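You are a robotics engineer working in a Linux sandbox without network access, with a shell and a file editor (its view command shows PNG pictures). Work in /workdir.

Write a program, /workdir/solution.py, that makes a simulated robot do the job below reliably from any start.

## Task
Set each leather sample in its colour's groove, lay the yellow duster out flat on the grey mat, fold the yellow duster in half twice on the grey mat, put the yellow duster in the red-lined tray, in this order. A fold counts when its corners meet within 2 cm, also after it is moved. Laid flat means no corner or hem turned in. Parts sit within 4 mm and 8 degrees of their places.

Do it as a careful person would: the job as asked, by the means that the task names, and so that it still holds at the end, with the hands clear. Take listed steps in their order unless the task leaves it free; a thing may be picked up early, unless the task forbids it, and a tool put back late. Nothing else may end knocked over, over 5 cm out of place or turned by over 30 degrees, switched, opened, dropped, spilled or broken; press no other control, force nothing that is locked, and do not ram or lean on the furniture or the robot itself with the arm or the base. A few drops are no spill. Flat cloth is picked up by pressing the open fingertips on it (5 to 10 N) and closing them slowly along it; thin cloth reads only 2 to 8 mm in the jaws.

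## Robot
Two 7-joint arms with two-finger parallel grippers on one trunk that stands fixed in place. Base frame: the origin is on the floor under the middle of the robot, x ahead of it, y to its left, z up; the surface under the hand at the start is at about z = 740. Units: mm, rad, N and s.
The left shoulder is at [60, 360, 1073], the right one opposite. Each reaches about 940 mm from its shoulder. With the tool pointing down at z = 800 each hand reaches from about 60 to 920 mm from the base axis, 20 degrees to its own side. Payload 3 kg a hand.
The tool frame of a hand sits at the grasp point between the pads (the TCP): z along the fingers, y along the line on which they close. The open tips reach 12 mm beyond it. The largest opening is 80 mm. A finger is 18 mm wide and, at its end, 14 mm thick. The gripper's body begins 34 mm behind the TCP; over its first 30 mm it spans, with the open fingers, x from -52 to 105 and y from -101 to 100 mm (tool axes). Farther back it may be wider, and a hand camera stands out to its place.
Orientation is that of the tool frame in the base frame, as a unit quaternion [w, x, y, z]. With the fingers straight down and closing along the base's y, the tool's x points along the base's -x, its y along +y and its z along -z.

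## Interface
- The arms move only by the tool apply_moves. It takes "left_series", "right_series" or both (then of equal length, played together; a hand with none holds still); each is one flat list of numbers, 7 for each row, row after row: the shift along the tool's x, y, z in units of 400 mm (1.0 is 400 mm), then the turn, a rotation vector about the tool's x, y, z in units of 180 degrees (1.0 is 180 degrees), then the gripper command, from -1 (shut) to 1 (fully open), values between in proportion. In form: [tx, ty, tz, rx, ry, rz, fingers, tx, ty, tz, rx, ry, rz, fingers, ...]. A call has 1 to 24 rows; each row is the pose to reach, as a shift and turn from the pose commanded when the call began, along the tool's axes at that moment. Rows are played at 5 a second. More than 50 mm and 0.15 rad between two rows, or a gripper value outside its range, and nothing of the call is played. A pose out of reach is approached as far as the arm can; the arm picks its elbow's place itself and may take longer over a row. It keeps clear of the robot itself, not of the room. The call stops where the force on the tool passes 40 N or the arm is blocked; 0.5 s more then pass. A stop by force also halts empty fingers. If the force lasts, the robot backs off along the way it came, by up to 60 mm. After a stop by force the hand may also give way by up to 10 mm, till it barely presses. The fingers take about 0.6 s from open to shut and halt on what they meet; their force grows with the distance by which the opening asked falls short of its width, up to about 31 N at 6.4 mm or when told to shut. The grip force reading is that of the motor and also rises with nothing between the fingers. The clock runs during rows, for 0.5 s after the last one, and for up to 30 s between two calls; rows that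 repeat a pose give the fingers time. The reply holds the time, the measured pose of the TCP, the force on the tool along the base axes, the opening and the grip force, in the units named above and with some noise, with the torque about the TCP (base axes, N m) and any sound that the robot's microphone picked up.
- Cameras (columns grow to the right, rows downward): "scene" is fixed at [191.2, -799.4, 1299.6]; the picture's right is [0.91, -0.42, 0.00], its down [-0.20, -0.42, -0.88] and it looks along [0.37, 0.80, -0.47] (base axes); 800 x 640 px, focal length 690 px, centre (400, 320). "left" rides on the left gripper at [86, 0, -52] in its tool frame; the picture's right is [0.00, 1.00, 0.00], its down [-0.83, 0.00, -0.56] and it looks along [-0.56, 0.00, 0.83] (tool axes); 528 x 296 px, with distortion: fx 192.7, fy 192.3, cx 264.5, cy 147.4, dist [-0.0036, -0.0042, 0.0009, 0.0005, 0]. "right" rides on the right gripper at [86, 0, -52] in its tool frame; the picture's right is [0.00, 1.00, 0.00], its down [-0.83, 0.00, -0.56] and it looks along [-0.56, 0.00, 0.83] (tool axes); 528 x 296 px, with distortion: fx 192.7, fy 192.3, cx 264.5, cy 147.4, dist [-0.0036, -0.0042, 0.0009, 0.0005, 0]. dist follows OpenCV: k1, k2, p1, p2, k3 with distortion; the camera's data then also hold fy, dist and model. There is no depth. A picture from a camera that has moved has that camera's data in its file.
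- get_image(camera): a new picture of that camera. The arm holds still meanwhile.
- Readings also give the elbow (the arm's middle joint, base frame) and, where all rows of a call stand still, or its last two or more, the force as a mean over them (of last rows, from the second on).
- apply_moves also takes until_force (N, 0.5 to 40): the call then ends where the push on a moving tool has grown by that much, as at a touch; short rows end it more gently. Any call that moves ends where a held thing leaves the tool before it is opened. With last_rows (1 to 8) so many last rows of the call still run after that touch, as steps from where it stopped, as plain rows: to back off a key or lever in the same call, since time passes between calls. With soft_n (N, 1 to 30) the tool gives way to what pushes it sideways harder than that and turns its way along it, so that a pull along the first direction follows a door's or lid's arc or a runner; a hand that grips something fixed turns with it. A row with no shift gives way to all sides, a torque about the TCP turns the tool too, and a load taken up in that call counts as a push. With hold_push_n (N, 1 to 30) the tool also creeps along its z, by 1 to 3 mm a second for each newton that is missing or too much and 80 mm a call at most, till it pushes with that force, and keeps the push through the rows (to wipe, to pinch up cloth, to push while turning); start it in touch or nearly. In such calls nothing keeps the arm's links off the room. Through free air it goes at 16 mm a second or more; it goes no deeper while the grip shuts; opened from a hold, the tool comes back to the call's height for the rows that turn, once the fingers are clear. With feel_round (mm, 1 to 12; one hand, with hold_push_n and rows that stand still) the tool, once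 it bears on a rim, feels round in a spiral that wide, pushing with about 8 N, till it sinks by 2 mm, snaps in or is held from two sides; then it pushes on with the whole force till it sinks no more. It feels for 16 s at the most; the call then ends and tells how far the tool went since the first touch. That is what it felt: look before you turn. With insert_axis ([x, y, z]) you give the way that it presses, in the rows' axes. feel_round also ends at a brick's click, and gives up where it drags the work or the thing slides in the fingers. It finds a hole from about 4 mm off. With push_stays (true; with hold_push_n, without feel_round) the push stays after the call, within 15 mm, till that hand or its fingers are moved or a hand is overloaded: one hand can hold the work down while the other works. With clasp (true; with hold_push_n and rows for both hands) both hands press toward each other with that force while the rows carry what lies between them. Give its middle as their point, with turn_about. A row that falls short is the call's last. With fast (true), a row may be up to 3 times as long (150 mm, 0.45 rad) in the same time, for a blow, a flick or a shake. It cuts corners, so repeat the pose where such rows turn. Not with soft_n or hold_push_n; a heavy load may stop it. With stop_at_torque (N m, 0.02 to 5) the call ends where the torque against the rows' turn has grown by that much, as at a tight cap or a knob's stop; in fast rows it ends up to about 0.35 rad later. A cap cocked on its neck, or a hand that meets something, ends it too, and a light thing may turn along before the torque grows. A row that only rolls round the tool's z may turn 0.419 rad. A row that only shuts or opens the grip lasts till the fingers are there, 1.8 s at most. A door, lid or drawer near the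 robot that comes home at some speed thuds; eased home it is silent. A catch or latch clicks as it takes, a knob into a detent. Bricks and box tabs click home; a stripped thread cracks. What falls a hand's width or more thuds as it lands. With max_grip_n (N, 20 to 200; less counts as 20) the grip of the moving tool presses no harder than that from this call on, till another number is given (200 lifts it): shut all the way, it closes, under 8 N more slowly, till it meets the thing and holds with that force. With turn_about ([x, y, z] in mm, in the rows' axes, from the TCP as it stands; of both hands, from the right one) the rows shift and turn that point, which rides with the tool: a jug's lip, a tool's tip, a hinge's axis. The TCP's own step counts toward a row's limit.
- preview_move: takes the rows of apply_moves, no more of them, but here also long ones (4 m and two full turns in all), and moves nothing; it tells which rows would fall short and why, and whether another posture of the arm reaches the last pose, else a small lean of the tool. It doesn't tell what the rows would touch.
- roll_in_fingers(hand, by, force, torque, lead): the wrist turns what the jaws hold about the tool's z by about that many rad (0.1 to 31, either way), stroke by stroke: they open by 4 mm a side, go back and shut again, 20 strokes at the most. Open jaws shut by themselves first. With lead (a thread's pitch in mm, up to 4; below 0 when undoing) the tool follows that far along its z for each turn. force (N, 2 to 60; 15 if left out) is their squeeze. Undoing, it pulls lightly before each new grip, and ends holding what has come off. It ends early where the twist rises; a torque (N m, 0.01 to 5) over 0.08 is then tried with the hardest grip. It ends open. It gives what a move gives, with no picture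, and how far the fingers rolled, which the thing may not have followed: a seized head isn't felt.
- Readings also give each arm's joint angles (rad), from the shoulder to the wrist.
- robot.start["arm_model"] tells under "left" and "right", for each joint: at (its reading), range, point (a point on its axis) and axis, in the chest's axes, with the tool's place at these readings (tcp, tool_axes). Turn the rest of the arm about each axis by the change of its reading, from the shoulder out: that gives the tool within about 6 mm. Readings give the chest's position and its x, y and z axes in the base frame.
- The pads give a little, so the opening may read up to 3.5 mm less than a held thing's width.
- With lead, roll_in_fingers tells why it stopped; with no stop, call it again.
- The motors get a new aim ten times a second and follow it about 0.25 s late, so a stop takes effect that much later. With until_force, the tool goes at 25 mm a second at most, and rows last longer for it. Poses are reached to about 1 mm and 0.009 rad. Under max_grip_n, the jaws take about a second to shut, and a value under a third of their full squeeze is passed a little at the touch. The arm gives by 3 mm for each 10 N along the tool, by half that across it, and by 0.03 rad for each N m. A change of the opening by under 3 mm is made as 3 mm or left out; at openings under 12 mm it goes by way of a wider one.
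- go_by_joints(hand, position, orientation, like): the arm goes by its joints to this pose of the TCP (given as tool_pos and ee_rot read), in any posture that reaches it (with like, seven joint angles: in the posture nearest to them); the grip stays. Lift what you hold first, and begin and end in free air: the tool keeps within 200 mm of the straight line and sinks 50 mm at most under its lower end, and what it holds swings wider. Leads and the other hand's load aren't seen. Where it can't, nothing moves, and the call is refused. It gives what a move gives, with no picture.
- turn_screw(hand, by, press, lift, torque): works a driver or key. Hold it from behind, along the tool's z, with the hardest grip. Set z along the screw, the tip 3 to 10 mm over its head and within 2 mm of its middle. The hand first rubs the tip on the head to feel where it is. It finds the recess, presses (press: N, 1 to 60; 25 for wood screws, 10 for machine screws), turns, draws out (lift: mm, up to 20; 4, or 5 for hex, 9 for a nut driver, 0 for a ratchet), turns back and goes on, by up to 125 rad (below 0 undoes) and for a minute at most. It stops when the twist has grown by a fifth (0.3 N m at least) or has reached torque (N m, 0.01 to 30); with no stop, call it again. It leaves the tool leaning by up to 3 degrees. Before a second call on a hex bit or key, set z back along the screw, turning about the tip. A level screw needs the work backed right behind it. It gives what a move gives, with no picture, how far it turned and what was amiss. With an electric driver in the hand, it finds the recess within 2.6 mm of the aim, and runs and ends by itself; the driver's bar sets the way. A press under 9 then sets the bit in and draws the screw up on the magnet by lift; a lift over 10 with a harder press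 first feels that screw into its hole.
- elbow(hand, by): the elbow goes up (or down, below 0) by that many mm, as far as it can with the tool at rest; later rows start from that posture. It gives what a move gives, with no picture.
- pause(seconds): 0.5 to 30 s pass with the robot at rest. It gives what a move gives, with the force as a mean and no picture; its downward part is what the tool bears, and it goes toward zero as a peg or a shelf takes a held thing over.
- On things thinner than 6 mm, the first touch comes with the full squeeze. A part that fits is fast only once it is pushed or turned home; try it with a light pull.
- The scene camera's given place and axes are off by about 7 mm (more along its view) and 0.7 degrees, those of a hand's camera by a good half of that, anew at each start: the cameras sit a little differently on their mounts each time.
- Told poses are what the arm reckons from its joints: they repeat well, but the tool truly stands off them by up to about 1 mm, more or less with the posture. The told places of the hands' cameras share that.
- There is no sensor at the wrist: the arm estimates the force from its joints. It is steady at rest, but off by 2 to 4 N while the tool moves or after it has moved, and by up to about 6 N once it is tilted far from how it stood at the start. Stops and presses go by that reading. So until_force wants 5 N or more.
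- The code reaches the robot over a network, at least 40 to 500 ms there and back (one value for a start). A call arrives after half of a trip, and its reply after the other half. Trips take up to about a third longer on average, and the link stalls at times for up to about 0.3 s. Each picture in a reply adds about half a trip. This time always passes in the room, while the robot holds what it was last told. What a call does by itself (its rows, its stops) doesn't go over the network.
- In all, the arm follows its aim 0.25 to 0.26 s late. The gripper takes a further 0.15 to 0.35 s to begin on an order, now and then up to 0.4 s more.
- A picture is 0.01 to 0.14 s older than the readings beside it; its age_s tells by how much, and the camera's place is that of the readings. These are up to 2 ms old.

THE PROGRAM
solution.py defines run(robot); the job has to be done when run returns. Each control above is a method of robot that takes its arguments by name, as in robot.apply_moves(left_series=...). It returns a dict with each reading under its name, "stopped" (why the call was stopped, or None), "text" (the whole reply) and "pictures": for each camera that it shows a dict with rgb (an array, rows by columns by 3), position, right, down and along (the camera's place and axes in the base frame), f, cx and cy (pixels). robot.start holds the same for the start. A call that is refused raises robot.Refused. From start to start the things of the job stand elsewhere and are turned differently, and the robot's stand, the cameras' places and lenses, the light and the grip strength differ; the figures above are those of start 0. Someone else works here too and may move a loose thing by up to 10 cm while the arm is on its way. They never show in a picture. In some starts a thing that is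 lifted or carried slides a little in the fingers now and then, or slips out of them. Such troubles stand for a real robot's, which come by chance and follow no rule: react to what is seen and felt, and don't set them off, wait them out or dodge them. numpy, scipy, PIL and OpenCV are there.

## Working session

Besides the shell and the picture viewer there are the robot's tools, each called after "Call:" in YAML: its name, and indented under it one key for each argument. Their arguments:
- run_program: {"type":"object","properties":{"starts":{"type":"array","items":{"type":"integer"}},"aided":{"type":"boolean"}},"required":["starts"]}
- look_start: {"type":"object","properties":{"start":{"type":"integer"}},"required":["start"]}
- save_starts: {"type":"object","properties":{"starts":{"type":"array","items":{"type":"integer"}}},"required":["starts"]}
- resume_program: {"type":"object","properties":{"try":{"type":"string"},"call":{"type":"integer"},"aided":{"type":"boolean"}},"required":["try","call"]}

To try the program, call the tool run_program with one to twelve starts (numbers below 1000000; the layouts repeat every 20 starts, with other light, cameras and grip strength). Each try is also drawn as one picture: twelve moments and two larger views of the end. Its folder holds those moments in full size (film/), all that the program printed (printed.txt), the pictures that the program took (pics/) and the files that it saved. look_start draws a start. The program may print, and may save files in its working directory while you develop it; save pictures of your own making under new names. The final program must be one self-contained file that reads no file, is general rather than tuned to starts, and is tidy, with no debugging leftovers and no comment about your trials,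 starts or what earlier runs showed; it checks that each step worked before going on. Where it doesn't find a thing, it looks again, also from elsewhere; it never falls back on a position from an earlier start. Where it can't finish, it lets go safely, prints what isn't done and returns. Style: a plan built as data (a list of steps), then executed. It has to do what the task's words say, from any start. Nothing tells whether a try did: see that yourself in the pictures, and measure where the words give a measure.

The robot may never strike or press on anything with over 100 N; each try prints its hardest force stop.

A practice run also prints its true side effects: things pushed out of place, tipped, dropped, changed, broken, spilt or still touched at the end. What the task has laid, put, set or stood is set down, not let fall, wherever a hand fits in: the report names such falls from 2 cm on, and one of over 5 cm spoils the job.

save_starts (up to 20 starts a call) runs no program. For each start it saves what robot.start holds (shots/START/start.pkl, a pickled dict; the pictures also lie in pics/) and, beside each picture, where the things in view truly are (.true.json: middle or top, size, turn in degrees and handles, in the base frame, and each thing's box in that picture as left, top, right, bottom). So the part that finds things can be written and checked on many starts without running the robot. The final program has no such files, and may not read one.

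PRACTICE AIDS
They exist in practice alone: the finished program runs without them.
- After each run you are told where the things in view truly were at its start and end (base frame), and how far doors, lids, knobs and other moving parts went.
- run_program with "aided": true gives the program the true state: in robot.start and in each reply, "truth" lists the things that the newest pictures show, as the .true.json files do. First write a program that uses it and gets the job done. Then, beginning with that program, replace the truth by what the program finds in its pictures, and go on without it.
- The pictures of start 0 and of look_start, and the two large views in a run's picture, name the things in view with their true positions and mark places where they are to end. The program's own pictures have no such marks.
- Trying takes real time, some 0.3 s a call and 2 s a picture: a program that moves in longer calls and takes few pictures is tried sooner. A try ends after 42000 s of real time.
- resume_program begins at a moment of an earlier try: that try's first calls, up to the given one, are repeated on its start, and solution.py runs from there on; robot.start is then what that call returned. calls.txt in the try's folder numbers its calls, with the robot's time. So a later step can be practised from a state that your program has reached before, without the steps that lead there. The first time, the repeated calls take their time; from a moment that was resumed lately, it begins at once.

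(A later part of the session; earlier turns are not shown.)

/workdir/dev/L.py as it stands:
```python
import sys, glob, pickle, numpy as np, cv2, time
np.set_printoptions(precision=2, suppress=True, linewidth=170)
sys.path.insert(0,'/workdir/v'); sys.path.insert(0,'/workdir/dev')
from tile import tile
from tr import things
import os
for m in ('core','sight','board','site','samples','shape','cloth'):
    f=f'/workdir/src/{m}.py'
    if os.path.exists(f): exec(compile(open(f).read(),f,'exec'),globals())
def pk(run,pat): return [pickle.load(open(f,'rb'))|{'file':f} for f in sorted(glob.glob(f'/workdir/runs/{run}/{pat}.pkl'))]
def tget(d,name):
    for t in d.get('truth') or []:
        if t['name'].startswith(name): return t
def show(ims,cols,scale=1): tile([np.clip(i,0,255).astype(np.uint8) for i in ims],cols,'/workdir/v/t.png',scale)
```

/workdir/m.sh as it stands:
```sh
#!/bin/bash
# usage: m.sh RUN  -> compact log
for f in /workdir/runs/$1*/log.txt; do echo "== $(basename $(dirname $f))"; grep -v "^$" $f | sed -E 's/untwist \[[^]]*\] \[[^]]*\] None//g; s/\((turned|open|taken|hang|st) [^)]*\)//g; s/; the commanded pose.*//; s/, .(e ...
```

```bash
cd /workdir/src; cat shape.py site.py; cat debug.py xr.py x10.py x26.py
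```

```text
# ---------------------------------------------------------------- seeing: duster and tray

DUSTER_SIDE = 298.0
TRAY_HALF_SIZE, TRAY_WALL, TRAY_FLOOR, TRAY_HEIGHT = 100.0, 6.0, 4.0, 24.0

Stack = namedtuple("Stack", "tip setbacks")     # the outermost corner of layers; how far the top one ends short of it


class Corner(namedtuple("Corner", "tip hems runs blunt")):
    """A corner of an outline: the ways of its two edges, how far each runs straight, and how much its tip lacks."""

    @property
    def angle(self):
        return math.degrees(math.acos(np.clip(self.hems[0] @ self.hems[1], -1, 1)))

    @property
    def flaw(self):
        """How much, roughly in mm, it differs from a square corner that lies flat."""
        return self.blunt + max(abs(self.angle - 90) - 5, 0) / 2

    def edge_toward(self, point):
        """Which of the two edges leads toward the point."""
        return int(np.argmax(np.array(self.hems) @ (point[:2] - self.tip)))

    def inward(self, edge):
        """The direction from that edge into the cloth."""
        return leftward(self.hems[edge]) * (1 if edge == 0 else -1)


class Hem(namedtuple("Hem", "ends along outward")):
    """A side of the sheet: the corner for each hand, the way from the right one to the left one, and the way out."""

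    @property
    def middle(self):
        return (self.ends["left"].tip + self.ends["right"].tip) / 2

    @property
    def flaw(self):
        """How much, roughly in mm, it differs from a whole hem that lies flat."""
        left, right = self.ends["left"], self.ends["right"]
        return left.flaw + right.flaw + max(DUSTER_SIDE - 6 - length(left.tip - right.tip), 0) / 1.5

    def turn(self, sign):
        """The turn of the left (sign 1) or right (-1) hand at which it faces the other along the hem."""
        return wrap(bearing(self.along) - 90) - sign * 90, 0, 0


class Outline:
    """The duster's silhouette from above, as points 2 mm apart, counter-clockwise."""

    SPACING = 2.0

    def __init__(self, border, whole, view, z):
        walked = np.r_[0, np.cumsum(np.linalg.norm(np.diff(border, axis=0, append=border[:1]), axis=1))]
        steps = np.arange(0, walked[-1], self.SPACING)
        self.points = np.stack([np.interp(steps, walked[:-1], border[:, i]) for i in (0, 1)], -1)
        self.whole, self.view, self.z = whole, view, z
        moments = cv2.moments(self.points.astype(np.float32))
        self.middle = vec(moments["m10"], moments["m01"]) / moments["m00"]
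        self.cover = moments["m00"] / DUSTER_SIDE ** 2

    def farthest(self, direction):
        return self.points[np.argmax(self.points @ direction[:2])]

    def nearest(self, point):
        return self.points[np.argmin(np.linalg.norm(self.points - point[:2], axis=1))]

    def corner(self, near, reach=60.0):
        """The corner at the outline's point nearest to near, from lines along the next reach mm on both sides."""
        index = np.argmin(np.linalg.norm(self.points - near[:2], axis=1))
        lines, runs = [], []
        for sense in (1, -1):
            ahead = np.roll(self.points, -index, axis=0)[::sense][:len(self.points) // 2]
            part = ahead[min(5, len(ahead) - 3):round(reach / self.SPACING)]
            way = np.linalg.svd(part - part.mean(0))[2][0]
            lines.append((part.mean(0), way * np.sign(way @ (part[-1] - part[0]))))
            runs.append(self.straight_run(ahead[3:]))
        (first, first_way), (second, second_way) = lines
        tip = self.points[index]
        if abs(first_way @ second_way) < 0.8:
            tip = first + first_way * ((second - first) @ leftward(second_way)) / (first_way @ leftward(second_way))
        return Corner(tip, (first_way, second_way), runs, np.linalg.norm(self.points - tip, axis=1).min())

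    @staticmethod
    def straight_run(points):
        """How far the points follow a nearly straight line from the first."""
        run = 0.0
        for count in range(6, len(points), 3):
            chord = points[count] - points[0]
            if np.abs((points[:count] - points[0]) @ leftward(unit(chord))).max() > 3 + length(chord) / 25:
                break
            run = length(chord)
        return run

    def box(self):
        """The pose, within 45 degrees of the base's axes, and the size of the tightest rectangle round the outline."""
        yaw = wrap(cv2.minAreaRect(self.points.astype(np.float32))[2], 90)
        own = local(self.points, vec(0, 0, yaw))
        return np.r_[placed((own.max(0) + own.min(0)) / 2, vec(0, 0, yaw)), yaw], np.ptp(own, axis=0)

    def box_corners(self):
        """The outline's corners by their place: {(x sign, y sign): Corner}."""
        yaw = self.box()[0][2]
        return {signs: self.corner(self.farthest(placed(signs, vec(0, 0, yaw))), 80)
                for signs in ((1, 1), (-1, 1), (-1, -1), (1, -1))}

    def hems(self):
        """The outline's sides by their place; at the left and right ones, that side's hand has the far corner."""
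        corners, hems = self.box_corners(), {}
        for place, left, right in (("far", (1, 1), (1, -1)), ("near", (-1, 1), (-1, -1)),
                                   ("left", (1, 1), (-1, 1)), ("right", (-1, -1), (1, -1))):
            way = corners[left].tip - corners[right].tip
            along = way / max(length(way), 1e-6)
            hems[place] = Hem({"left": corners[left], "right": corners[right]}, along,
                              leftward(along) * (-1 if place == "far" else 1))
        return hems

    def skew(self):
        """How far the far hem lies to the left of where it would in a rectangle."""
        far, near = (self.hems()[place] for place in ("far", "near"))
        return (far.middle - near.middle) @ unit(far.along + near.along)

    def dent(self):
        """How far the outline strays from the straight lines between its four corners."""
        tips = np.array([corner.tip for corner in self.box_corners().values()], np.float32)
        return max(abs(cv2.pointPolygonTest(tips, tuple(point), True)) for point in self.points[::3])

    def inner_edges(self):
        """The area (square mm) of dark lines well inside the outline, as cast by a turned-in corner or a short layer."""
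        plan = Plan(self.view, self.middle, 400, self.z, 1.0)
        light = np.log(plan.rgb.mean(-1) + 8)
        xx, xy, yy = (ndimage.gaussian_filter(light, 1.8, order=order) for order in ((2, 0), (1, 1), (0, 2)))
        hollow = (xx + yy) / 2 + np.hypot((xx - yy) / 2, xy)
        cells = np.round(self.points - plan.origin)[:, ::-1].astype(np.int32)
        depth = ndimage.distance_transform_edt(cv2.fillPoly(np.zeros(light.shape, np.uint8), [cells], 1))
        return int(np.sum((hollow > 0.0062) & (depth > 14)))

    def stack(self, rough, ways):
        """The layers at a corner that lies roughly there, with the two ways into the cloth along its edges."""
        near = self.points[np.linalg.norm(self.points - self.nearest(rough), axis=1) < 50]
        tip, steps, setbacks = (near @ ways.T).min(0) @ ways, np.arange(-6, 45, 0.5), []
        for inward, along in (ways, ways[::-1]):
            grid = at(tip, self.z) + steps[:, None, None] * at(along, 0) + steps[:, None] * at(inward, 0)
            rgb = self.view.colours(self.view.project(grid))
            # The top layer's edge is where the shadow on the layers beneath it ends.
            rise = ndimage.gaussian_filter(np.log(rgb[..., :2].mean(-1) + 8), (3, 2), order=(0, 1))
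            edges = (rise > 0.009) & (rise == ndimage.maximum_filter1d(rise, 9))
            edges &= ndimage.distance_transform_edt(is_yellow(rgb)) > 10
            setbacks.append(np.median((edges * steps).max(1)[(steps > 8) & (steps < 34)]))
        return Stack(tip, np.array(setbacks))


def is_yellow(rgb):
    _, red, yellow = np.moveaxis(tones(rgb), -1, 0)
    return (red > -0.15) & (yellow - 1.5 * np.maximum(red, 0.1) > 0.36)


def hanging_length(view, top):
    """How far the duster hangs down from the point, as seen from the side; what is above the picture counts as cloth."""
    drops, sideways = np.arange(150, 400, 2), at(leftward(unit((top - view.eye)[:2])), 0)
    pixels = view.project(top + np.arange(-80, 81, 2)[:, None] * sideways - drops[:, None, None] * vec(0, 0, 1))
    return drops[(view.shows(pixels) & is_yellow(view.colours(pixels))).sum(1) > 1].max(initial=200)


def trace_duster(view, z):
    """The outline of the duster in a view, taken at the level z, or None."""
    plan = Plan(view, view.eye, 1200, z, 1.5)
    yellow = plan.seen & is_yellow(plan.rgb)
    labels, count = ndimage.label(ndimage.binary_opening(yellow, iterations=2))
    sizes = np.bincount(labels.ravel())[1:] * plan.scale ** 2
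    if count == 0 or sizes.max() < 3000:
        return None
    cloth = ndimage.binary_fill_holes(labels == 1 + np.argmax(sizes))
    cloth = ndimage.binary_dilation(cloth, iterations=4, mask=yellow)
    # On the dark mat the true edge lies where the colour is half way, which is farther in.
    shine = plan.rgb[..., :2].mean(-1) - plan.rgb[..., 2]
    cloth &= (shine > 0.5 * ndimage.maximum_filter(shine, 7)) | ndimage.binary_erosion(cloth, iterations=3)
    border = max(cv2.findContours(cloth.astype(np.uint8), cv2.RETR_EXTERNAL, cv2.CHAIN_APPROX_NONE)[0], key=len)
    border = ndimage.gaussian_filter1d(plan.point(border[:, 0, ::-1]), 1.0, axis=0, mode="wrap")
    return Outline(border, plan.seen[ndimage.binary_dilation(cloth, iterations=3)].all(), view, z)


def spot_tray(view, table):
    """The pose of the tray with the red lining, or None."""
    plan = Plan(view, view.eye, 1200, table + TRAY_FLOOR, 2.5)
    light, red, yellow = np.moveaxis(tones(plan.rgb), -1, 0)
    lining = plan.seen & (red > 0.38) & (yellow < red - 0.05) & (light < view.white() - 0.7)

    def shape(points):
        distance = square_distance(points, TRAY_HALF_SIZE - TRAY_WALL)
        return share((distance < 0) & (distance > -20)) - share((distance > 0) & (distance < 12))

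    pose, score = plan.peak(*plan.match(lining, shape, 160, range(-45, 45, 2)))
    spot_tray.info = score  #DBG
    return pose if score > 0.4 else None


# ---------------------------------------------------------------- the workplace

class Site:
    """The arms, and what is known of the table that they work on."""

    SURVEY_SPOTS = ((540, 0), (620, 150), (620, -150), (420, 150), (420, -150))

    def __init__(self, robot):
        self.arms = Arms(robot)
        self.table = USUAL_TABLE
        self.mat = None
        self.leaflet = None
        self.board = None
        self.tray = None
        self.contact = {}       # each hand's TCP height when its fingertips touch the mat
        self.calibrated = False

    def point(self, x, y, z=None):
        """A point given in the mat's frame, with its height over the table."""
        return at(placed(vec(x, y), self.mat), self.table + (MAT_THICKNESS if z is None else z))

    def extent(self, pose, half_size):
        """The least and the greatest y, in the mat's frame, of a rectangular thing."""
        ys = local(placed(np.array([(1, 1), (1, -1), (-1, 1), (-1, -1)]) * half_size, pose), self.mat)[:, 1]
        return ys.min(), ys.max()

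    def raised(self, side, height=130):
        """The hand's place, but at least that high over the table."""
        here = self.arms.pos(side)
        return at(here, max(here[2], self.table + height))

    def rest(self, side):
        """The pose in which a hand waits, out on its own side."""
        y = (450 if side == "left" else -450) + (0 if self.mat is None else self.mat[1] / 2)
        return To(vec(400, y, self.table + 260), (0, 0, 0))

    def stand_back(self, sides=SIDES):
        """Raises both hands, and takes the given ones to their rest."""
        self.arms.move({side: [To(self.raised(side))] for side in SIDES})
        for side in SIDES:
            self.arms.untwist(side, self.rest(side))
        self.arms.move({side: [self.rest(side)] for side in sides})

    def has_bearings(self):
        return self.calibrated

    def get_bearings(self):
        """Finds the mat, feels its height with each hand, and calibrates each hand's camera on its edges."""
        arms, poses = self.arms, []
        for side, other, sign in (("left", "right", -1), ("right", "left", 1)):
            self.stand_back([other])
            arms.go(side, To(self.raised(side, 300), grip=44))
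            if self.mat is None:
                self.mat = self.search_mat(side)
            views = []
            for x, y, distance, yaw, pitch in ((0, 0, 450, 0, 23), (0, 0, 340, 90, 23), (70, 0, 300, 165, 23),
                                               (90, 20, 210, 90, 0), (110, 0, 210, 0, 0)):
                arms.go(side, vantage(self.point(x, sign * y), distance, sign * yaw, pitch))
                views.append(arms.look(side))
            arms.gain[side] = grey_gain(views[0], self.mat, self.point(0, 0)[2])
            self.feel_mat(side)
            views = [View(view.picture, np.zeros(6), arms.gain[side]) for view in views]
            try:
                pose, arms.mount[side] = calibrate(views, self.mat, self.contact[side] - TIP)
            except Hitch:
                self.mat = None
                raise
            poses.append(pose)
            self.mat = np.mean(poses, axis=0)
            print(side, "[]", self.contact[side], end=" ")  #DBG
        self.table = np.mean(list(self.contact.values())) - TIP - MAT_THICKNESS
        self.calibrated = True

    def search_mat(self, side):
        for spot in self.SURVEY_SPOTS:
            self.arms.go(side, vantage(at(spot, self.table), 470, 0))
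            pose = spot_mat(self.arms.look(side), self.table + MAT_THICKNESS)
            if pose is not None:
                return pose
        raise Hitch("the grey mat is not found")

    def feel_mat(self, side):
        spot, level = self.point(0, 40), self.table + MAT_THICKNESS + TIP
        self.arms.go(side, To(at(spot, level + 40), (0, 0, 0)), To(at(spot, level + 12)))
        self.contact[side] = self.arms.touch(side, spot, (0, 0, 0), level - 12, level + 6)[2]
        self.arms.go(side, To(at(spot, level + 100)))

    def clearance(self, pos, turn):
        """How far the hand's body stays in front of the leaflet at this pose."""
        if self.leaflet is None:
            return math.inf
        body = [(x, sign * y, -34) for x, y in ((-52, 25), (-30, 101), (30, 101), (108, 25)) for sign in (-1, 1)]
        points = pos + np.array(body) @ attitude(turn).T
        own = local(points, self.leaflet)
        gaps = LEAFLET_SLOPE * (points[:, 2] - self.table) - own[:, 0]
        return gaps.min() if np.abs(own[:, 1]).min() < LEAFLET_HALF_WIDTH + 20 else math.inf

    def clear_of_leaflet(self, pos):
        """The position, moved away from the leaflet as far as an upright hand needs to turn freely."""
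        if self.leaflet is None:
            return pos
        lack = local(pos, self.leaflet)[0] + 128 - LEAFLET_SLOPE * (pos[2] + 34 - self.table)
        return pos - max(lack, 0) * at(heading(self.leaflet[2]), 0)

    def travel(self, side, pose, height):
        """Takes a hand to the pose, rising to that height over the table first, and keeps it off the leaflet."""
        raised = self.raised(side, height)
        over = at(pose.pos, max(pose.pos[2], self.table + height))
        aloft = bool(pose.pos[2] > self.table + 130)
        with suppress(*[Short] * aloft):
            self.arms.go(side, To(raised), To(self.clear_of_leaflet(raised)),
                         pose._replace(pos=self.clear_of_leaflet(over)), To(over), pose)
        if aloft:
            self.arms.untwist(side, pose)


# ---------------------------------------------------------------- DEBUG
import pickle, sys, base64, traceback, time as _time
_T0 = _time.time()
np.set_printoptions(precision=2, suppress=True, linewidth=200)
import builtins
_log = open('log.txt', 'w')
def print(*a, **k): builtins.print(*a, **k, file=_log, flush=True)
_look, _move = Arms.look, Arms.move
DBG = {'n': 0, 'truth': {}, 'tag': None}
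def _note(r):
    for t in (r.get('truth') or []): DBG['truth'][t['name']] = t
def look(self, side, tag=None):
    r = self.robot.get_image(camera=side); _note(r)
    p = r['pictures'][side]; d = dict(p)
    d['reading'] = {k: v for k, v in self.reading.items() if k not in ('pictures', 'text', 'truth')}
    d['truth'] = r.get('truth'); d['mount'] = self.mount[side]; d['gain'] = self.gain[side]; d['side'] = side; d['grip'] = self.grip[side]
    f = sys._getframe(1)
    while f.f_code.co_name in ('lies_flat', 'look_from', 'look_down', 'survey', 'glance', 'seen', 'handle'): f = f.f_back
    name = '%03d_%s_%s' % (DBG['n'], side[0], tag or f.f_code.co_name.strip('<>')); DBG['n'] += 1
    pickle.dump(d, open(name + '.pkl', 'wb'))
    v = View(p, self.mount[side], self.gain[side]); v.name = name
    return v
def move(self, ways, *a, **k):
    b4 = {s: self.pos(s) for s in ways}
    try:
        r = _move(self, ways, *a, **k)
        return r
    except Hitch as e:
        f = sys._getframe(1); st = []
        while f and len(st) < 4: st.append(f'{f.f_code.co_name}:{f.f_lineno}'); f = f.f_back
        print('STOP', self.reading['time_s'], st, str(e)[:110])
        if 'its limit' in str(e): print('FORCE', [(s, b4[s], self.pos(s), self.turn(s).round(), self.width(s), self.reading[s + '_ft_force'], self.reading[s + '_joint angles']) for s in ways], str(e)[110:400])
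        raise
    finally:
        _note(self.reading)
Arms.look, Arms.move = look, move
def T(name):
    for k, t in DBG['truth'].items():
        if k.startswith(name): return t
NAMES = ('tan', 'black', 'red l', 'teal', 'brown', 'silver', 'pink')
def tpose(n):
    t = T(NAMES[n]); return t and np.r_[placed(vec(-4.1, 0), vec(*t['centre'][:2], t['yaw'])), t['yaw']]
def dbg_board():
    B = T('grooved'); bp = vec(*B['centre'][:2], B['yaw'])
    for n in range(7):
        t = T(NAMES[n])
        if t: print(NAMES[n][:3], (local(tpose(n), bp) - (GROOVE_APEXES[n], 0)).round(1), wrap(t['yaw'] - B['yaw']), t['tilt'], t['foot_top_z'][1] - B['foot_top_z'][1], end=' | ')
    print()
def ckpt(tag, *objs):
    a = objs[0].arms; a.wait()
    skip = ('arms', 'site', 'robot', 'reading', 'sorter')
    st = [{k: (('Board', tuple(v)) if isinstance(v, Board) else v) for k, v in vars(o).items() if k not in skip} for o in (a,) + objs]
    pickle.dump({'t': a.reading['time_s'], 'st': st, 'pos': np.r_[a.pos('left'), a.pos('right')], 'only': False}, open(f'ck_{tag}.state', 'wb'))
def restore(blob, *objs):
    a = objs[0].arms; a.wait()
    for c in pickle.loads(base64.b64decode(blob)):
        if length(c['pos'] - np.r_[a.pos('left'), a.pos('right')]) < 1.0 or c['only']:
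            for o, s in zip((a,) + objs, c['st']):
                for k, v in s.items(): setattr(o, k, Board(*v[1]) if isinstance(v, tuple) and len(v) and isinstance(v[0], str) and v[0] == 'Board' else v)
            return
def dbg_corner(tip):
    c = np.array(T('yellow')['own_corners']); d = np.linalg.norm(c[:, :2] - tip, axis=1)
    return '#%d:%.0f' % (d.argmin(), d.min())
def offs():
    c = np.array(T('yellow')['own_corners']); o = DBG.get('order')
    if o is None: return ''
    B2, T2, T1, B1 = c[o]; f = lambda v: '%d,%d,%d' % tuple(v)
    if length(B1 - B2) > 150: return 'T2 %s T1 %s' % (f(T2 - B2), f(T1 - B1))
    return 'T2 %s T1 %s B1 %s max %.0f' % (f(T2 - B2), f(T1 - B2), f(B1 - B2), np.linalg.norm(c[:, None] - c, axis=-1).max())
def tell(f, tag, side='left'):
    f.arms.look(side, tag); print('(%s %s)' % (tag, offs()), end=' ')
def dbg_cloth(f, o=None):
    t = T('yellow'); c = np.array(t['own_corners'])
    if t['lies_open'] > 0.9: DBG['order'] = [int(np.argmax(c[:, :2] @ d)) for d in ((1, 1), (-1, 1), (-1, -1), (1, -1))]
    s = '[%d' % (DBG['n'] - 1)
    if o is not None:
        s += ' %.2f' % o.cover
        if o.cover > 0.925 or f.folds: s += ' %dx%d %s d%.0f f%s' % (*o.box()[1], 'r%d' % o.inner_edges() if f.folds else 'k%.0f' % o.skew(), o.dent(), ','.join('%.0f' % k.flaw for k in o.box_corners().values()))
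    if f.folds: s += ' ' + offs()
    print(s + ']', end=' ')
def quick(robot):
    _note(robot.start)
    site = Site(robot); fo = Folder(site)
    site.stand_back(); site.arms.go('left', vantage(vec(540, 100, 740), 470, 0, grip=44)); v = site.arms.look('left')
    m = T('grey mat'); site.mat = vec(*m['top'][:2], wrap(m['yaw'], 90)); site.contact = {'left': 754.1, 'right': 754.1}
    site.arms.gain['left'] = grey_gain(v, site.mat, 742)
    B = T('grooved'); site.board = vec(*B['centre'][:2], B['yaw']); t = T('red-lined'); site.tray = vec(*t['centre'][:2], wrap(t['yaw'], 90))
    return site, fo
def scene(a, tag):
    r = a.robot.get_image(camera='scene'); _note(r); cv2.imwrite('sc_%s.png' % tag, np.asarray(r['pictures']['scene']['rgb'])[..., ::-1])
    c = np.array(T('yellow')['own_corners']); s = [x for x in SIDES if a.grip[x] < 8]
def closeups(f, tip, inward):
    f.site.stand_back(['right'])
    f.site.travel('left', vantage(at(tip + 15 * inward, 746), 150, 0, 23, 44), 60); f.arms.look('left', 'close')
    f.site.travel('left', vantage(at(tip + 15 * inward, 746), 150, 0, 23, 44)._replace(pos=at(tip + 5 * inward, 800), turn=(bearing(inward), 0, 0)), 60); f.arms.look('left', 'oblique')
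def resume(robot, folds):
    _note(robot.start)
    site = Site(robot); fo = Folder(site); a = site.arms
    f = np.array(robot.get_image(camera='scene')['pictures']['scene']['position'])
    CAL = min(CALS, key=lambda c: length(c['f'] - f))
    for s in SIDES: a.mount[s], a.gain[s] = map(np.array, CAL[s])
    DBG['truth'].update(CAL['truth']); a.look('left')
    m = T('grey mat'); site.mat = vec(*m['top'][:2], wrap(m['yaw'], 90)); site.contact = dict(CAL['contact']); site.calibrated = True
    B = T('grooved'); site.board = vec(*B['centre'][:2], B['yaw']); t = T('red-lined'); site.tray = vec(*t['centre'][:2], wrap(t['yaw'], 90))
    DBG['order'] = ([None] + [o for t, o in CAL['order'] if t <= robot.start['time_s']])[-1]
    fo.folds = folds; fo.spot = np.array(T('yellow')['own_corners']).mean(0)[:2]
    return site, fo, a
def snap(fo, tag, side='left'):
    fo.arms.look(side, tag); dbg_cloth(fo); scene(fo.arms, tag)
def gaps():
    c = np.array(T('yellow')['own_corners']); return sorted(round(length(c[i] - c[j])) for i, j in ((0, 3), (1, 2), (0, 1), (2, 3), (0, 2), (1, 3)))
def rel():
    c = np.array(T('yellow')['own_corners']); print('   rel', (c - c.mean(0)).round().astype(int).tolist())
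def snap(fo, tag, side='left', sc=False):
    fo.arms.look(side, tag); print(tag, end=' '); dbg_cloth(fo)
    if sc: scene(fo.arms, tag)
def cs(): print('   ', str(np.array(T('yellow')['own_corners']).astype(int).tolist()).replace(', ', ' '))
P = {}
class Enough(Exception): pass
def run(robot):
  try:
    _note(robot.start); pickle.dump(robot.start['pictures']['scene']['position'], open('scene.pos', 'wb'))
    site = Site(robot); fo = Folder(site); so = Sorter(site)
    _sp = fo.spread
    def spread():
        if site.arms.reading['time_s'] > 1150: raise Enough()
        _sp()
    fo.spread = spread
    plan = build_plan(site, so, fo)
    if execute(plan[:1]): return
    so.check_board(); execute(plan[8:9])
    while site.arms.reading['time_s'] < 1000:
        fo.folds = 0; fo.outline = None
        print('UNDONE' if execute(plan[9:13]) else 'DONE', site.arms.reading['time_s'])
  except Enough: pass
  except Exception as e: print(traceback.format_exc()[-400:])
  print(round(_time.time() - _T0))
def run(robot):
  try:
    site, fo, a = resume(robot, 2)
    fo.put_away(); print(fo.is_put_away(), local(fo.seen().points, site.tray).min(0), local(fo.seen().points, site.tray).max(0), fo.seen().box()[0][2] - site.tray[2])
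  except Exception as e: print(traceback.format_exc()[-300:])
```

```bash
cd /workdir; ./m.sh 116 | grep -E "^==|fold_second|start" | cut -c1-600; cat dev/sv.py
```

```text
== 116_start41
fold_second: w2.8 drawn [-48. -0.] w4.3 (scooped T2 0,0,19 T1 -4,-4,0) [30 0.25 156x151 r0 d4 T2 3,-5,-9 T1 5,5,-9 B1 8,10,-9 max 16] [31 0.25 157x151 r0 d5 T2 4,-5,-8 T1 6,5,-8 B1 9,10,-8 max 16] s0,5 o [ 7. 12.] 
fold_second: w3.4 drawn [-47. -2.] w7.8 (again T2 -7,-1,5 T1 -3,0,1) w3.7 (scooped T2 -6,-1,5 T1 -3,0,1) [48 0.26 156x154 r85 d6 T2 -1,-7,1 T1 -12,5,-9 B1 -12,8,-10 max 22] [49 0.26 157x155 r0 d6 T2 1,-10,-1 T1 -11,4,-9 B1 -11,8,-10 max 23] s11,10 o [ 0. 16.] 
fold_second: w3.1 drawn [-46. 2.] w4.3 (scooped T2 -4,0,4 T1 1,0,1) SHORT
STOP 1165.8 [fold_second:1969] an arm cant follow the way
== 116_start44
fold_second: w3.6 drawn [-45. -2.] w3.6 (scooped T2 -1,0,4 T1 -4,-3,0) [37 0.26 155x153 r0 d3 T2 1,-2,-2 T1 -9,2,-14 B1 -7,11,-14 max 19] [38 0.26 156x153 r0 d3 T2 1,-1,-2 T1 -9,3,-13 B1 -7,12,-13 max 19] s9,0 o [ 1. 10.] o [ 1. 10.] o [ 1. 10.] 
fold_second: w3.9 drawn [-36. -0.] w2.1 (scooped T2 -2,0,2 T1 -3,0,0) [62 0.26 154x156 r0 d6 T2 1,-1,0 T1 -8,15,-12 B1 -5,15,-12 max 22] [63 0.26 153x157 r0 d5 T2 1,-1,-1 T1 -8,16,-11 B1 -5,16,-11 max 22] s0,0 o [ 2. 18.] 
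fold_second: w3.6 drawn [-45. -2.] w3.6 (scooped T2 -2,1,3 T1 -2,-2,0) [79 0.26 159x151 r0 d4 T2 -3,-2,-2 T1 -19,-1,-16 B1 -18,5,-16 max 25] [80 0.26 158x151 r0 d5 T2 -3,-2,-3 T1 -18,0,-15 B1 -17,6,-15 max 23] s15,0 o [-0. 8.] 
== 116_start46
fold_second: w2.0 drawn [-41. -2.] w9.9 (again T2 -3,-1,6 T1 10,-3,10) w2.3 (scooped T2 -3,-1,6 T1 10,-3,10) [37 0.25 154x157 r175 d7 T2 9,-1,-6 T1 7,-17,2 B1 -6,-9,-10 max 19] [38 0.25 155x157 r185 d6 T2 10,-1,-6 T1 7,-17,1 B1 -5,-9,-10 max 18] 
== 116_start47
fold_second: w2.1 drawn [-53. -13.] w3.8 (scooped T2 -47,-21,25 T1 4,13,16) [48 0.26 162x152 r544 d10 T2 -29,-24,-25 T1 -51,-4,-9 B1 -54,-15,-25 max 61] [49 0.26 159x155 r0 d15 T2 -4,1,-18 T1 -21,26,-3 B1 -24,18,-18 max 35] [50 0.26 159x155 r0 d16 T2 -4,0,-17 T1 -21,26,-2 B1 -24,18,-17 max 34] 
== 116_start48
fold_second: w3.9 drawn [-31. 1.] w3.5 (scooped T2 17,0,10 T1 0,-3,4) [38 0.25 160x155 r0 d3 T2 14,3,-2 T1 -8,10,-12 B1 -7,13,-14 max 26] [39 0.25 158x158 r0 d4 T2 13,2,-1 T1 -8,11,-11 B1 -7,14,-12 max 26] s5,0 o [ 2. 15.] 
fold_second: w2.8 drawn [-49. -1.] w4.2 (scooped T2 -7,6,25 T1 2,-3,3) [56 0.25 153x150 r0 d2 T2 6,-1,0 T1 2,-3,-7 B1 -3,7,-11 max 16] [57 0.25 153x151 r0 d3 T2 6,0,0 T1 2,-2,-7 B1 -3,8,-11 max 16] s0,0 o [-1. 8.] o [-1. 8.] o [-1. 8.] 
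== 116_start52
fold_second: w3.7 drawn [-39. -3.] STOP 984.9 [go:313, pinch:1547, scoop:1555, scoop_firmly:1560] stopped in row 9 (left hand): the held thing left the tool
== 116_start53
fold_second: w2.4 drawn [-54. -1.] w2.8 (scooped T2 7,-1,32 T1 -25,-6,0) [31 0.26 164x156 r92 d25 T2 10,-11,-10 T1 -22,23,-10 B1 9,28,-11 max 47] [32 0.26 165x159 r76 d29 T2 8,-13,-8 T1 -22,22,-9 B1 9,27,-10 max 46] 
fold_second: w4.9 drawn [-39. -0.] w2.4 (scooped T2 -1,0,4 T1 1,1,11) [55 0.25 155x151 r138 d3 T2 0,-1,-1 T1 -5,7,-11 B1 -7,8,-14 max 18] [56 0.25 155x151 r129 d4 T2 -1,-1,0 T1 -5,8,-10 B1 -7,9,-13 max 17] s7,7 o [-2. 14.] 
== 116_start55
fold_second: w2.4 drawn [-68. -94.] w1.6 (scooped T2 -5,1,12 T1 -3,-4,0) [30 0.20 151x137 r1902 d27 T2 12,-4,-1 T1 -17,1,-4 B1 -19,6,-4 max 33] [32 0.21 164x156 r2825 d16 T2 29,3,5 T1 1,6,-1 B1 40,53,1 max 66] [33 0.21 164x156 r2839 d15 T2 30,3,4 T1 1,5,-1 B1 40,53,1 max 66] 
fold_second: w3.2 drawn [-53. -1.] w4.0 (scooped T2 3,0,1 T1 10,6,13) [60 0.25 154x154 r0 d7 T2 -1,-1,2 T1 -5,-2,-9 B1 -13,2,-14 max 20] [61 0.25 155x153 r0 d5 T2 -1,-2,1 T1 -6,-1,-9 B1 -13,3,-14 max 20] s12,9 o [ 0. 12.] 
# usage: sv.py COLS RUN:n,n ... -> middle crops of hand pictures
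from L import *
a=[]
for arg in sys.argv[2:]:
    run,ns=arg.split(':')
    for n in ns.split(','):
        for d in pk(run,'%03d_*'%int(n) if n.isdigit() else '*_'+n):
            im=np.asarray(d['rgb'])[0:250,104:424].copy(); cv2.putText(im,run[9:]+':'+d['file'].split('/')[-1][:-4],(2,12),0,0.42,(255,60,255),1); a.append(im)
show(a,int(sys.argv[1]))
```

```bash
cd /workdir/dev; python3 sv.py 4 116_start41:fold_second 116_start44:fold_second 116_start48:fold_second 116_start55:fold_second 116_start53:fold_second
```

```text
(no output)
```

View /workdir/v/t.png

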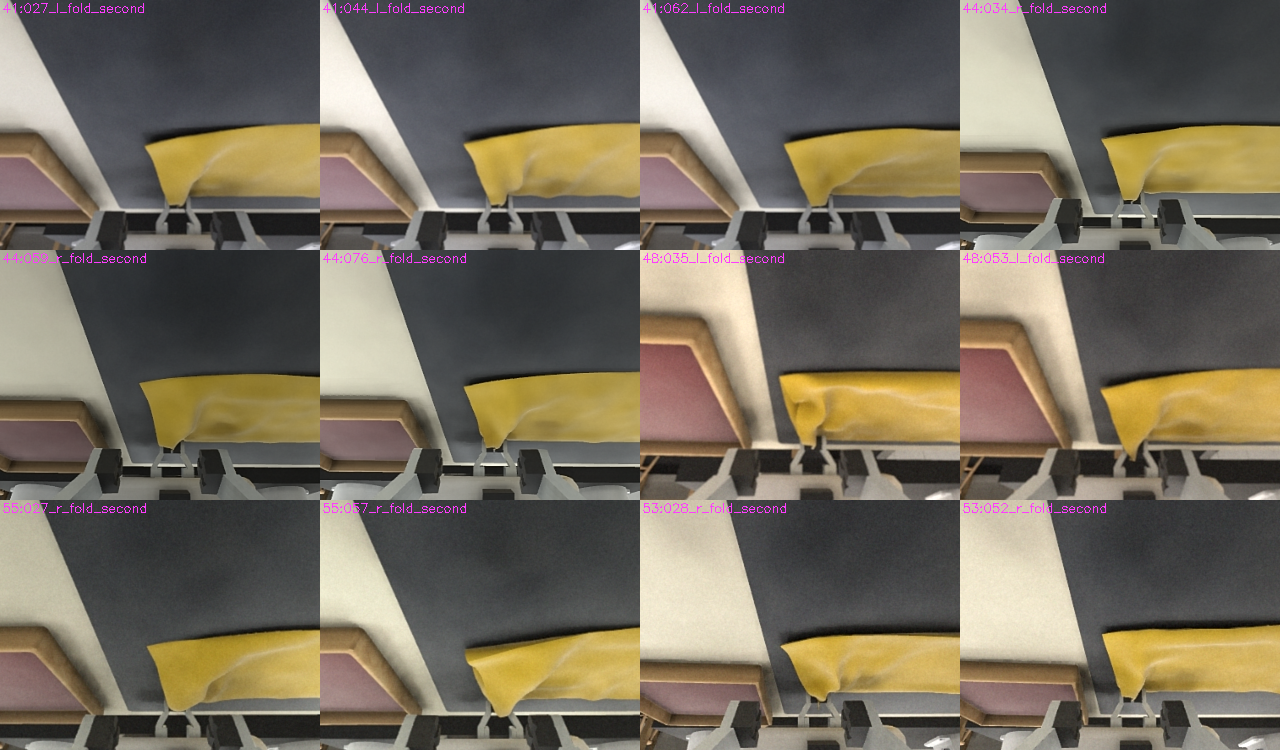

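```bash
cd /workdir; ls runs | tail -40 | tr '\n' ' '; echo; for r in 108 109 110 111 112 113; do ./m.sh $r 2>/dev/null | grep -E "^fold_second" | sed -E 's/\(scooped[^)]*\)//; s/\(again[^)]*\)//' | cut -c13-150 | sed "s/^/$r/"; done; nproc
```

```text
099_start13 099_start16 099_start17 099_start3 099_start8 100_start16 101_start16 102_start16 103_start16 104_start16 105_start21 105_start24 105_start26 105_start28 105_start32 106_start16 107_start16 108_start16 109_start16 110_start16 111_start41 111_start44 111_start46 111_start48 111_start52 112_start41 112_start46 112_start48 112_start52 113_start41 114_start41 115_start41 116_start41 116_start44 116_start46 116_start47 116_start48 116_start52 116_start53 116_start55 
111 w10.2 w8.4  [28 0.25 154x156 r1060 d7 T2 -73,-114,-3 T1 -65,-115,-3 B1 -67,-110,-3 max 135] [29 0.26 169x153 r16 d18 T2 8,-6,-10 T1 23,-9
111 w3.1 w1.6  [55 0.25 154x154 r0 d4 T2 -5,2,-1 T1 3,-2,-9 B1 2,9,-11 max 14] [58 0.25 154x154 r0 d4 T2 -5,1,0 T1 3,-3,-8 B1 2,8,-10 max 14]
111 w2.5 w0.9  [83 0.26 164x152 r1489 d5 T2 5,-6,-9 T1 15,-12,-14 B1 11,0,-14 max 24] [84 0.26 169x155 r953 d9 T2 13,-11,-6 T1 25,-19,-6 B1 2
111 w3.0 w2.1  [27 0.24 158x150 r0 d6 T2 -7,4,-6 T1 -8,4,-7 B1 -4,14,-7 max 16] [30 0.24 159x150 r0 d6 T2 -6,3,-6 T1 -7,3,-7 B1 -3,13,-7 max 
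111 w2.4 w3.0  [58 0.24 153x148 r59 d5 T2 6,-9,4 T1 5,-9,2 B1 7,-17,-10 max 21] lack -10 [61 0.25 153x148 r77 d5 T2 6,-11,3 T1 5,-11,2 B1 8,-
111 w2.4 w0.0 !the fingers did not catch the layers
111 w3.3 w2.1  [89 0.26 155x162 r62 d6 T2 7,-20,-9 T1 11,-8,-8 B1 11,-7,-9 max 23] [92 0.26 156x162 r110 d6 T2 5,-19,-6 T1 11,-7,-5 B1 11,-6,
111 w10.6 w0.0 !the fingers did not catch the layers
111 w11.2 w3.6  [39 0.24 154x151 r1065 d4 T2 -35,-99,8 T1 -25,-102,-1 B1 -39,-95,-4 max 105] [40 0.25 151x150 r0 d5 T2 4,-5,1 T1 16,-5,-6 B1 
111 STOP 1140.8 [go:308, pinch:1524, scoop:1532, fold_second:1881] stopped in row 9 (left hand): the held thing left the tool
111 w10.9 w4.3  [67 0.25 158x148 r1305 d7 T2 -41,-109,-12 T1 -51,-101,-9 B1 -61,-96,-18 max 117] [68 0.25 156x151 r396 d7 T2 12,-17,0 T1 0,-9
111 STOP 1657.9 [go:308, pinch:1524, scoop:1532, fold_second:1881] stopped in row 9 (left hand): the held thing left the tool
111 w3.7 w8.2  [36 0.24 157x155 r0 d4 T2 12,0,0 T1 -2,8,-4 B1 4,6,-4 max 17] [39 0.24 156x155 r0 d4 T2 14,-1,0 T1 -1,8,-4 B1 5,6,-4 max 18] 
111 w4.5 w1.6  [77 0.25 154x154 r0 d4 T2 1,-5,-14 T1 7,-8,-10 B1 4,2,-13 max 15] [80 0.26 154x154 r0 d3 T2 1,-5,-14 T1 7,-8,-10 B1 4,2,-14 ma
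111 w3.1 w1.6  [44 0.27 157x171 r147 d39 T2 35,-33,-11 T1 -3,8,-16 B1 3,-8,-16 max 56] lack -43 [47 0.27 158x172 r163 d41 T2 36,-33,-11 T1 -2
111 w2.2 w3.4  SHORT
111 w3.7 w3.7  [104 0.26 157x158 r0 d4 T2 28,-3,3 T1 6,16,-5 B1 6,6,-4 max 30] lack -7 [107 0.26 159x157 r0 d6 T2 29,-3,4 T1 7,16,-5 B1 7,6,-
112 w2.5 w1.6  [29 0.26 154x153 r0 d4 T2 5,-1,0 T1 8,-11,-12 B1 6,0,-12 max 18] [30 0.26 154x153 r0 d6 T2 5,-4,-1 T1 9,-11,-10 B1 7,0,-10 max
112 w3.1 w1.6  [57 0.25 156x154 r9 d8 T2 2,-6,-13 T1 6,0,-16 B1 6,6,-17 max 19] [58 0.25 155x155 r14 d8 T2 1,-6,-13 T1 5,-1,-16 B1 6,6,-17 ma
112 w4.0 w1.6  [86 0.25 153x153 r0 d3 T2 -3,-2,2 T1 4,-8,-9 B1 0,2,-8 max 14] [87 0.25 151x154 r0 d3 T2 -3,-2,2 T1 4,-9,-10 B1 0,2,-9 max 16]
112 w4.0 w2.3  [42 0.25 153x154 r49 d3 T2 -7,-5,-4 T1 0,-12,-14 B1 -2,-2,-14 max 18] [43 0.25 154x154 r44 d4 T2 -5,-5,-2 T1 1,-12,-12 B1 -1,-
112 w11.2  w9.7 (again T2 -14,1,2 T1 -1,-3,0) w2.4 w1.4  [34 0.25 156x153 r127 d6 T2 -11,6,-4 T1 -6,9,-12 B1 -8,18,-12 max 23] [35 0.25 156x1
112 w3.9 w0.0  w0.0 (again T2 -2,0,5 T1 1,-2,12) w0.0 (again T2 -2,0,5 T1 1,-2,12) !the fingers did not catch the layers
112 w3.7 w0.0  w0.0 (again T2 -1,1,5 T1 3,1,11) w0.0 (again T2 -1,1,5 T1 3,1,11) !the fingers did not catch the layers
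112 w4.0 w0.0  w0.0 (again T2 -3,1,2 T1 -2,2,10) w0.0 (again T2 -3,0,2 T1 -2,2,10) !the fingers did not catch the layers
112 w3.7 w1.9  [36 0.25 155x156 r0 d5 T2 -5,-20,-9 T1 -5,-16,-15 B1 -1,-16,-16 max 23] [37 0.25 155x155 r0 d4 T2 -7,-25,-5 T1 -7,-20,-11 B1 -
112 w3.4 w2.2  [57 0.26 156x155 r0 d7 T2 3,-7,-9 T1 5,-4,-12 B1 7,-7,-16 max 19] [58 0.26 156x157 r0 d8 T2 3,-6,-7 T1 6,-2,-10 B1 8,-5,-14 ma
112 w2.5 w1.9  [88 0.26 154x161 r1267 d4 T2 -93,-143,-4 T1 -4,7,10] [89 0.26 153x160 r754 d4 T2 -93,-95,8 T1 -89,-96,8 B1 -85,-104,-2 max 134
2
```

```bash
cd /workdir; grep -ho "(scooped[^)]*) (turned[^)]*) \[[^]]*\]" runs/116*/log.txt | sed -E 's/ r[0-9]+ d[0-9]+ f[0-9,]+//' | cut -c1-170
```

```text
(scooped T2 0,0,19 T1 -4,-4,0) (turned T2 3,0,19 T1 -8,-32,-6 B1 -5,-26,-6 max 42) [30 0.25 156x151 T2 3,-5,-9 T1 5,5,-9 B1 8,10,-9 max 16]
(scooped T2 -6,-1,5 T1 -3,0,1) (turned T2 -6,-2,7 T1 -16,-33,-4 B1 -16,-30,-6 max 37) [48 0.26 156x154 T2 -1,-7,1 T1 -12,5,-9 B1 -12,8,-10 max 22]
(scooped T2 -1,0,4 T1 -4,-3,0) (turned T2 -1,0,3 T1 -8,-35,-4 B1 -5,-28,-4 max 36) [37 0.26 155x153 T2 1,-2,-2 T1 -9,2,-14 B1 -7,11,-14 max 19]
(scooped T2 -2,0,2 T1 -3,0,0) (turned T2 -2,1,2 T1 -9,-30,-4 B1 -7,-30,-4 max 32) [62 0.26 154x156 T2 1,-1,0 T1 -8,15,-12 B1 -5,15,-12 max 22]
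(scooped T2 -2,1,3 T1 -2,-2,0) (turned T2 -2,1,2 T1 -8,-35,-3 B1 -7,-31,-3 max 37) [79 0.26 159x151 T2 -3,-2,-2 T1 -19,-1,-16 B1 -18,5,-16 max 25]
(scooped T2 17,0,10 T1 0,-3,4) (turned T2 17,0,10 T1 -2,-34,3 B1 -1,-31,-3 max 40) [38 0.25 160x155 T2 14,3,-2 T1 -8,10,-12 B1 -7,13,-14 max 26]
(scooped T2 -7,6,25 T1 2,-3,3) (turned T2 9,1,28 T1 2,-36,-3 B1 -1,-30,-7 max 49) [56 0.25 153x150 T2 6,-1,0 T1 2,-3,-7 B1 -3,7,-11 max 16]
(scooped T2 5,-1,23 T1 -2,-2,2) (turned T2 6,-1,22 T1 -7,-31,-2 B1 -6,-29,-4 max 41) [54 0.26 157x154 T2 17,-5,-11 T1 -9,11,-12 B1 -8,14,-14 max 32]
(scooped T2 -5,1,12 T1 -3,-4,0) (turned T2 -5,-1,11 T1 -10,-28,-2 B1 -6,-31,-2 max 33) [30 0.20 151x137 T2 12,-4,-1 T1 -17,1,-4 B1 -19,6,-4 max 33]
```

```bash
cd /workdir; grep -h -B1 -A2 "SHORT" runs/116_start41/log.txt | tail -5 | cut -c1-900; grep -h "FORCE" runs/116*/log.txt | cut -c1-500
```

```text
>> fold_first: w2.2 w1.9 (laid T2 -2,-7,1 T1 2,-1,0) [59 0.49 150x302 r0 d6 f1,3,4,1 T2 -2,-7,0 T1 2,-1,0] s0,0 o 0 s0,5 o 0 o 0 o 0 
>> fold_second: w3.1 drawn [-46.   2.] w4.3 (scooped T2 -4,0,4 T1 1,0,1) SHORT [('right', array([455., -70., 765.,   0., -20.,   0.,   0.]), array([455., -47., 778.]), [0.59, 0.469, -0.014, 2.337, -1.368, 0.183, 1.918]), ('left', array([ 571.,  -64.,  765., -180.,  -20.,    0.,    0.]), array([565., -36., 782.]), [2.862, -1.724, -1.607, 1.445, -1.391, 1.653, -1.965])] left hand out of reach, approached as far as the arm can: row 10 (row 10: joint 1, 2 at its end (1 is at the shoulder); short by 8.0 mm and 0.0 rad) left joints allow a turn about the tool's z of: [1.
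STOP 1165.8 ['fold_second:1969', 'execute:2071', 'run:2225', '<module>:75'] an arm can't follow the way
Could not fold the duster in half again yet: an arm can't follow the way
FORCE [('left', array([352.5, 111.3, 755.5]), array([355.8, 110.8, 755.7]), array([-90.,   0.,  -0.]), 2.1, [0.2, -0.6, 1.0], [0.829, 0.365, -0.063, 2.697, 0.293, 0.091, -1.094])] stop); the commanded pose is now the measured one
FORCE [('right', array([ 351.9, -137.2,  756.2]), array([ 352.9, -137.6,  755.8]), array([90.,  0., -0.]), 2.5, [-0.3, -0.1, 4.2], [0.527, 0.344, 0.035, 2.754, -0.375, 0.044, -0.635])]  stop); the commanded pose is now the measured one
FORCE [('right', array([ 318.2, -131.1,  756.2]), array([ 318.5, -131. ,  756.1]), array([86., -0.,  0.]), 1.7, [-0.9, -0.1, 1.0], [0.752, 0.319, 0.021, 2.824, 0.208, 0.0, -0.937])]  stop); the commanded pose is now the measured one
FORCE [('left', array([378. , 225.6, 756.1]), array([389.1, 225.5, 756.4]), array([-94.,   0.,   0.]), 11.2, [-1.5, -0.9, 0.8], [0.565, 0.335, -0.051, 2.777, 0.52, 0.028, -1.644])] stop); the commanded pose is now the measured one
FORCE [('left', array([389.1, 225.5, 756.4]), array([389. , 225.5, 757.3]), array([-94.,   0.,   0.]), 11.2, [-1.1, 0.1, 0.3], [0.569, 0.332, -0.054, 2.779, 0.518, 0.031, -1.642]), ('right', array([394.2, -52. , 829.7]), array([394.2, -52. , 829.7]), array([95., -0., -0.]), 32.5, [0.8, -0.4, -0.1], [0.609, 0.22, 0.122, 2.548, -0.073, 0.374, -0.855])] stop); the commanded pose is now the measured one
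```

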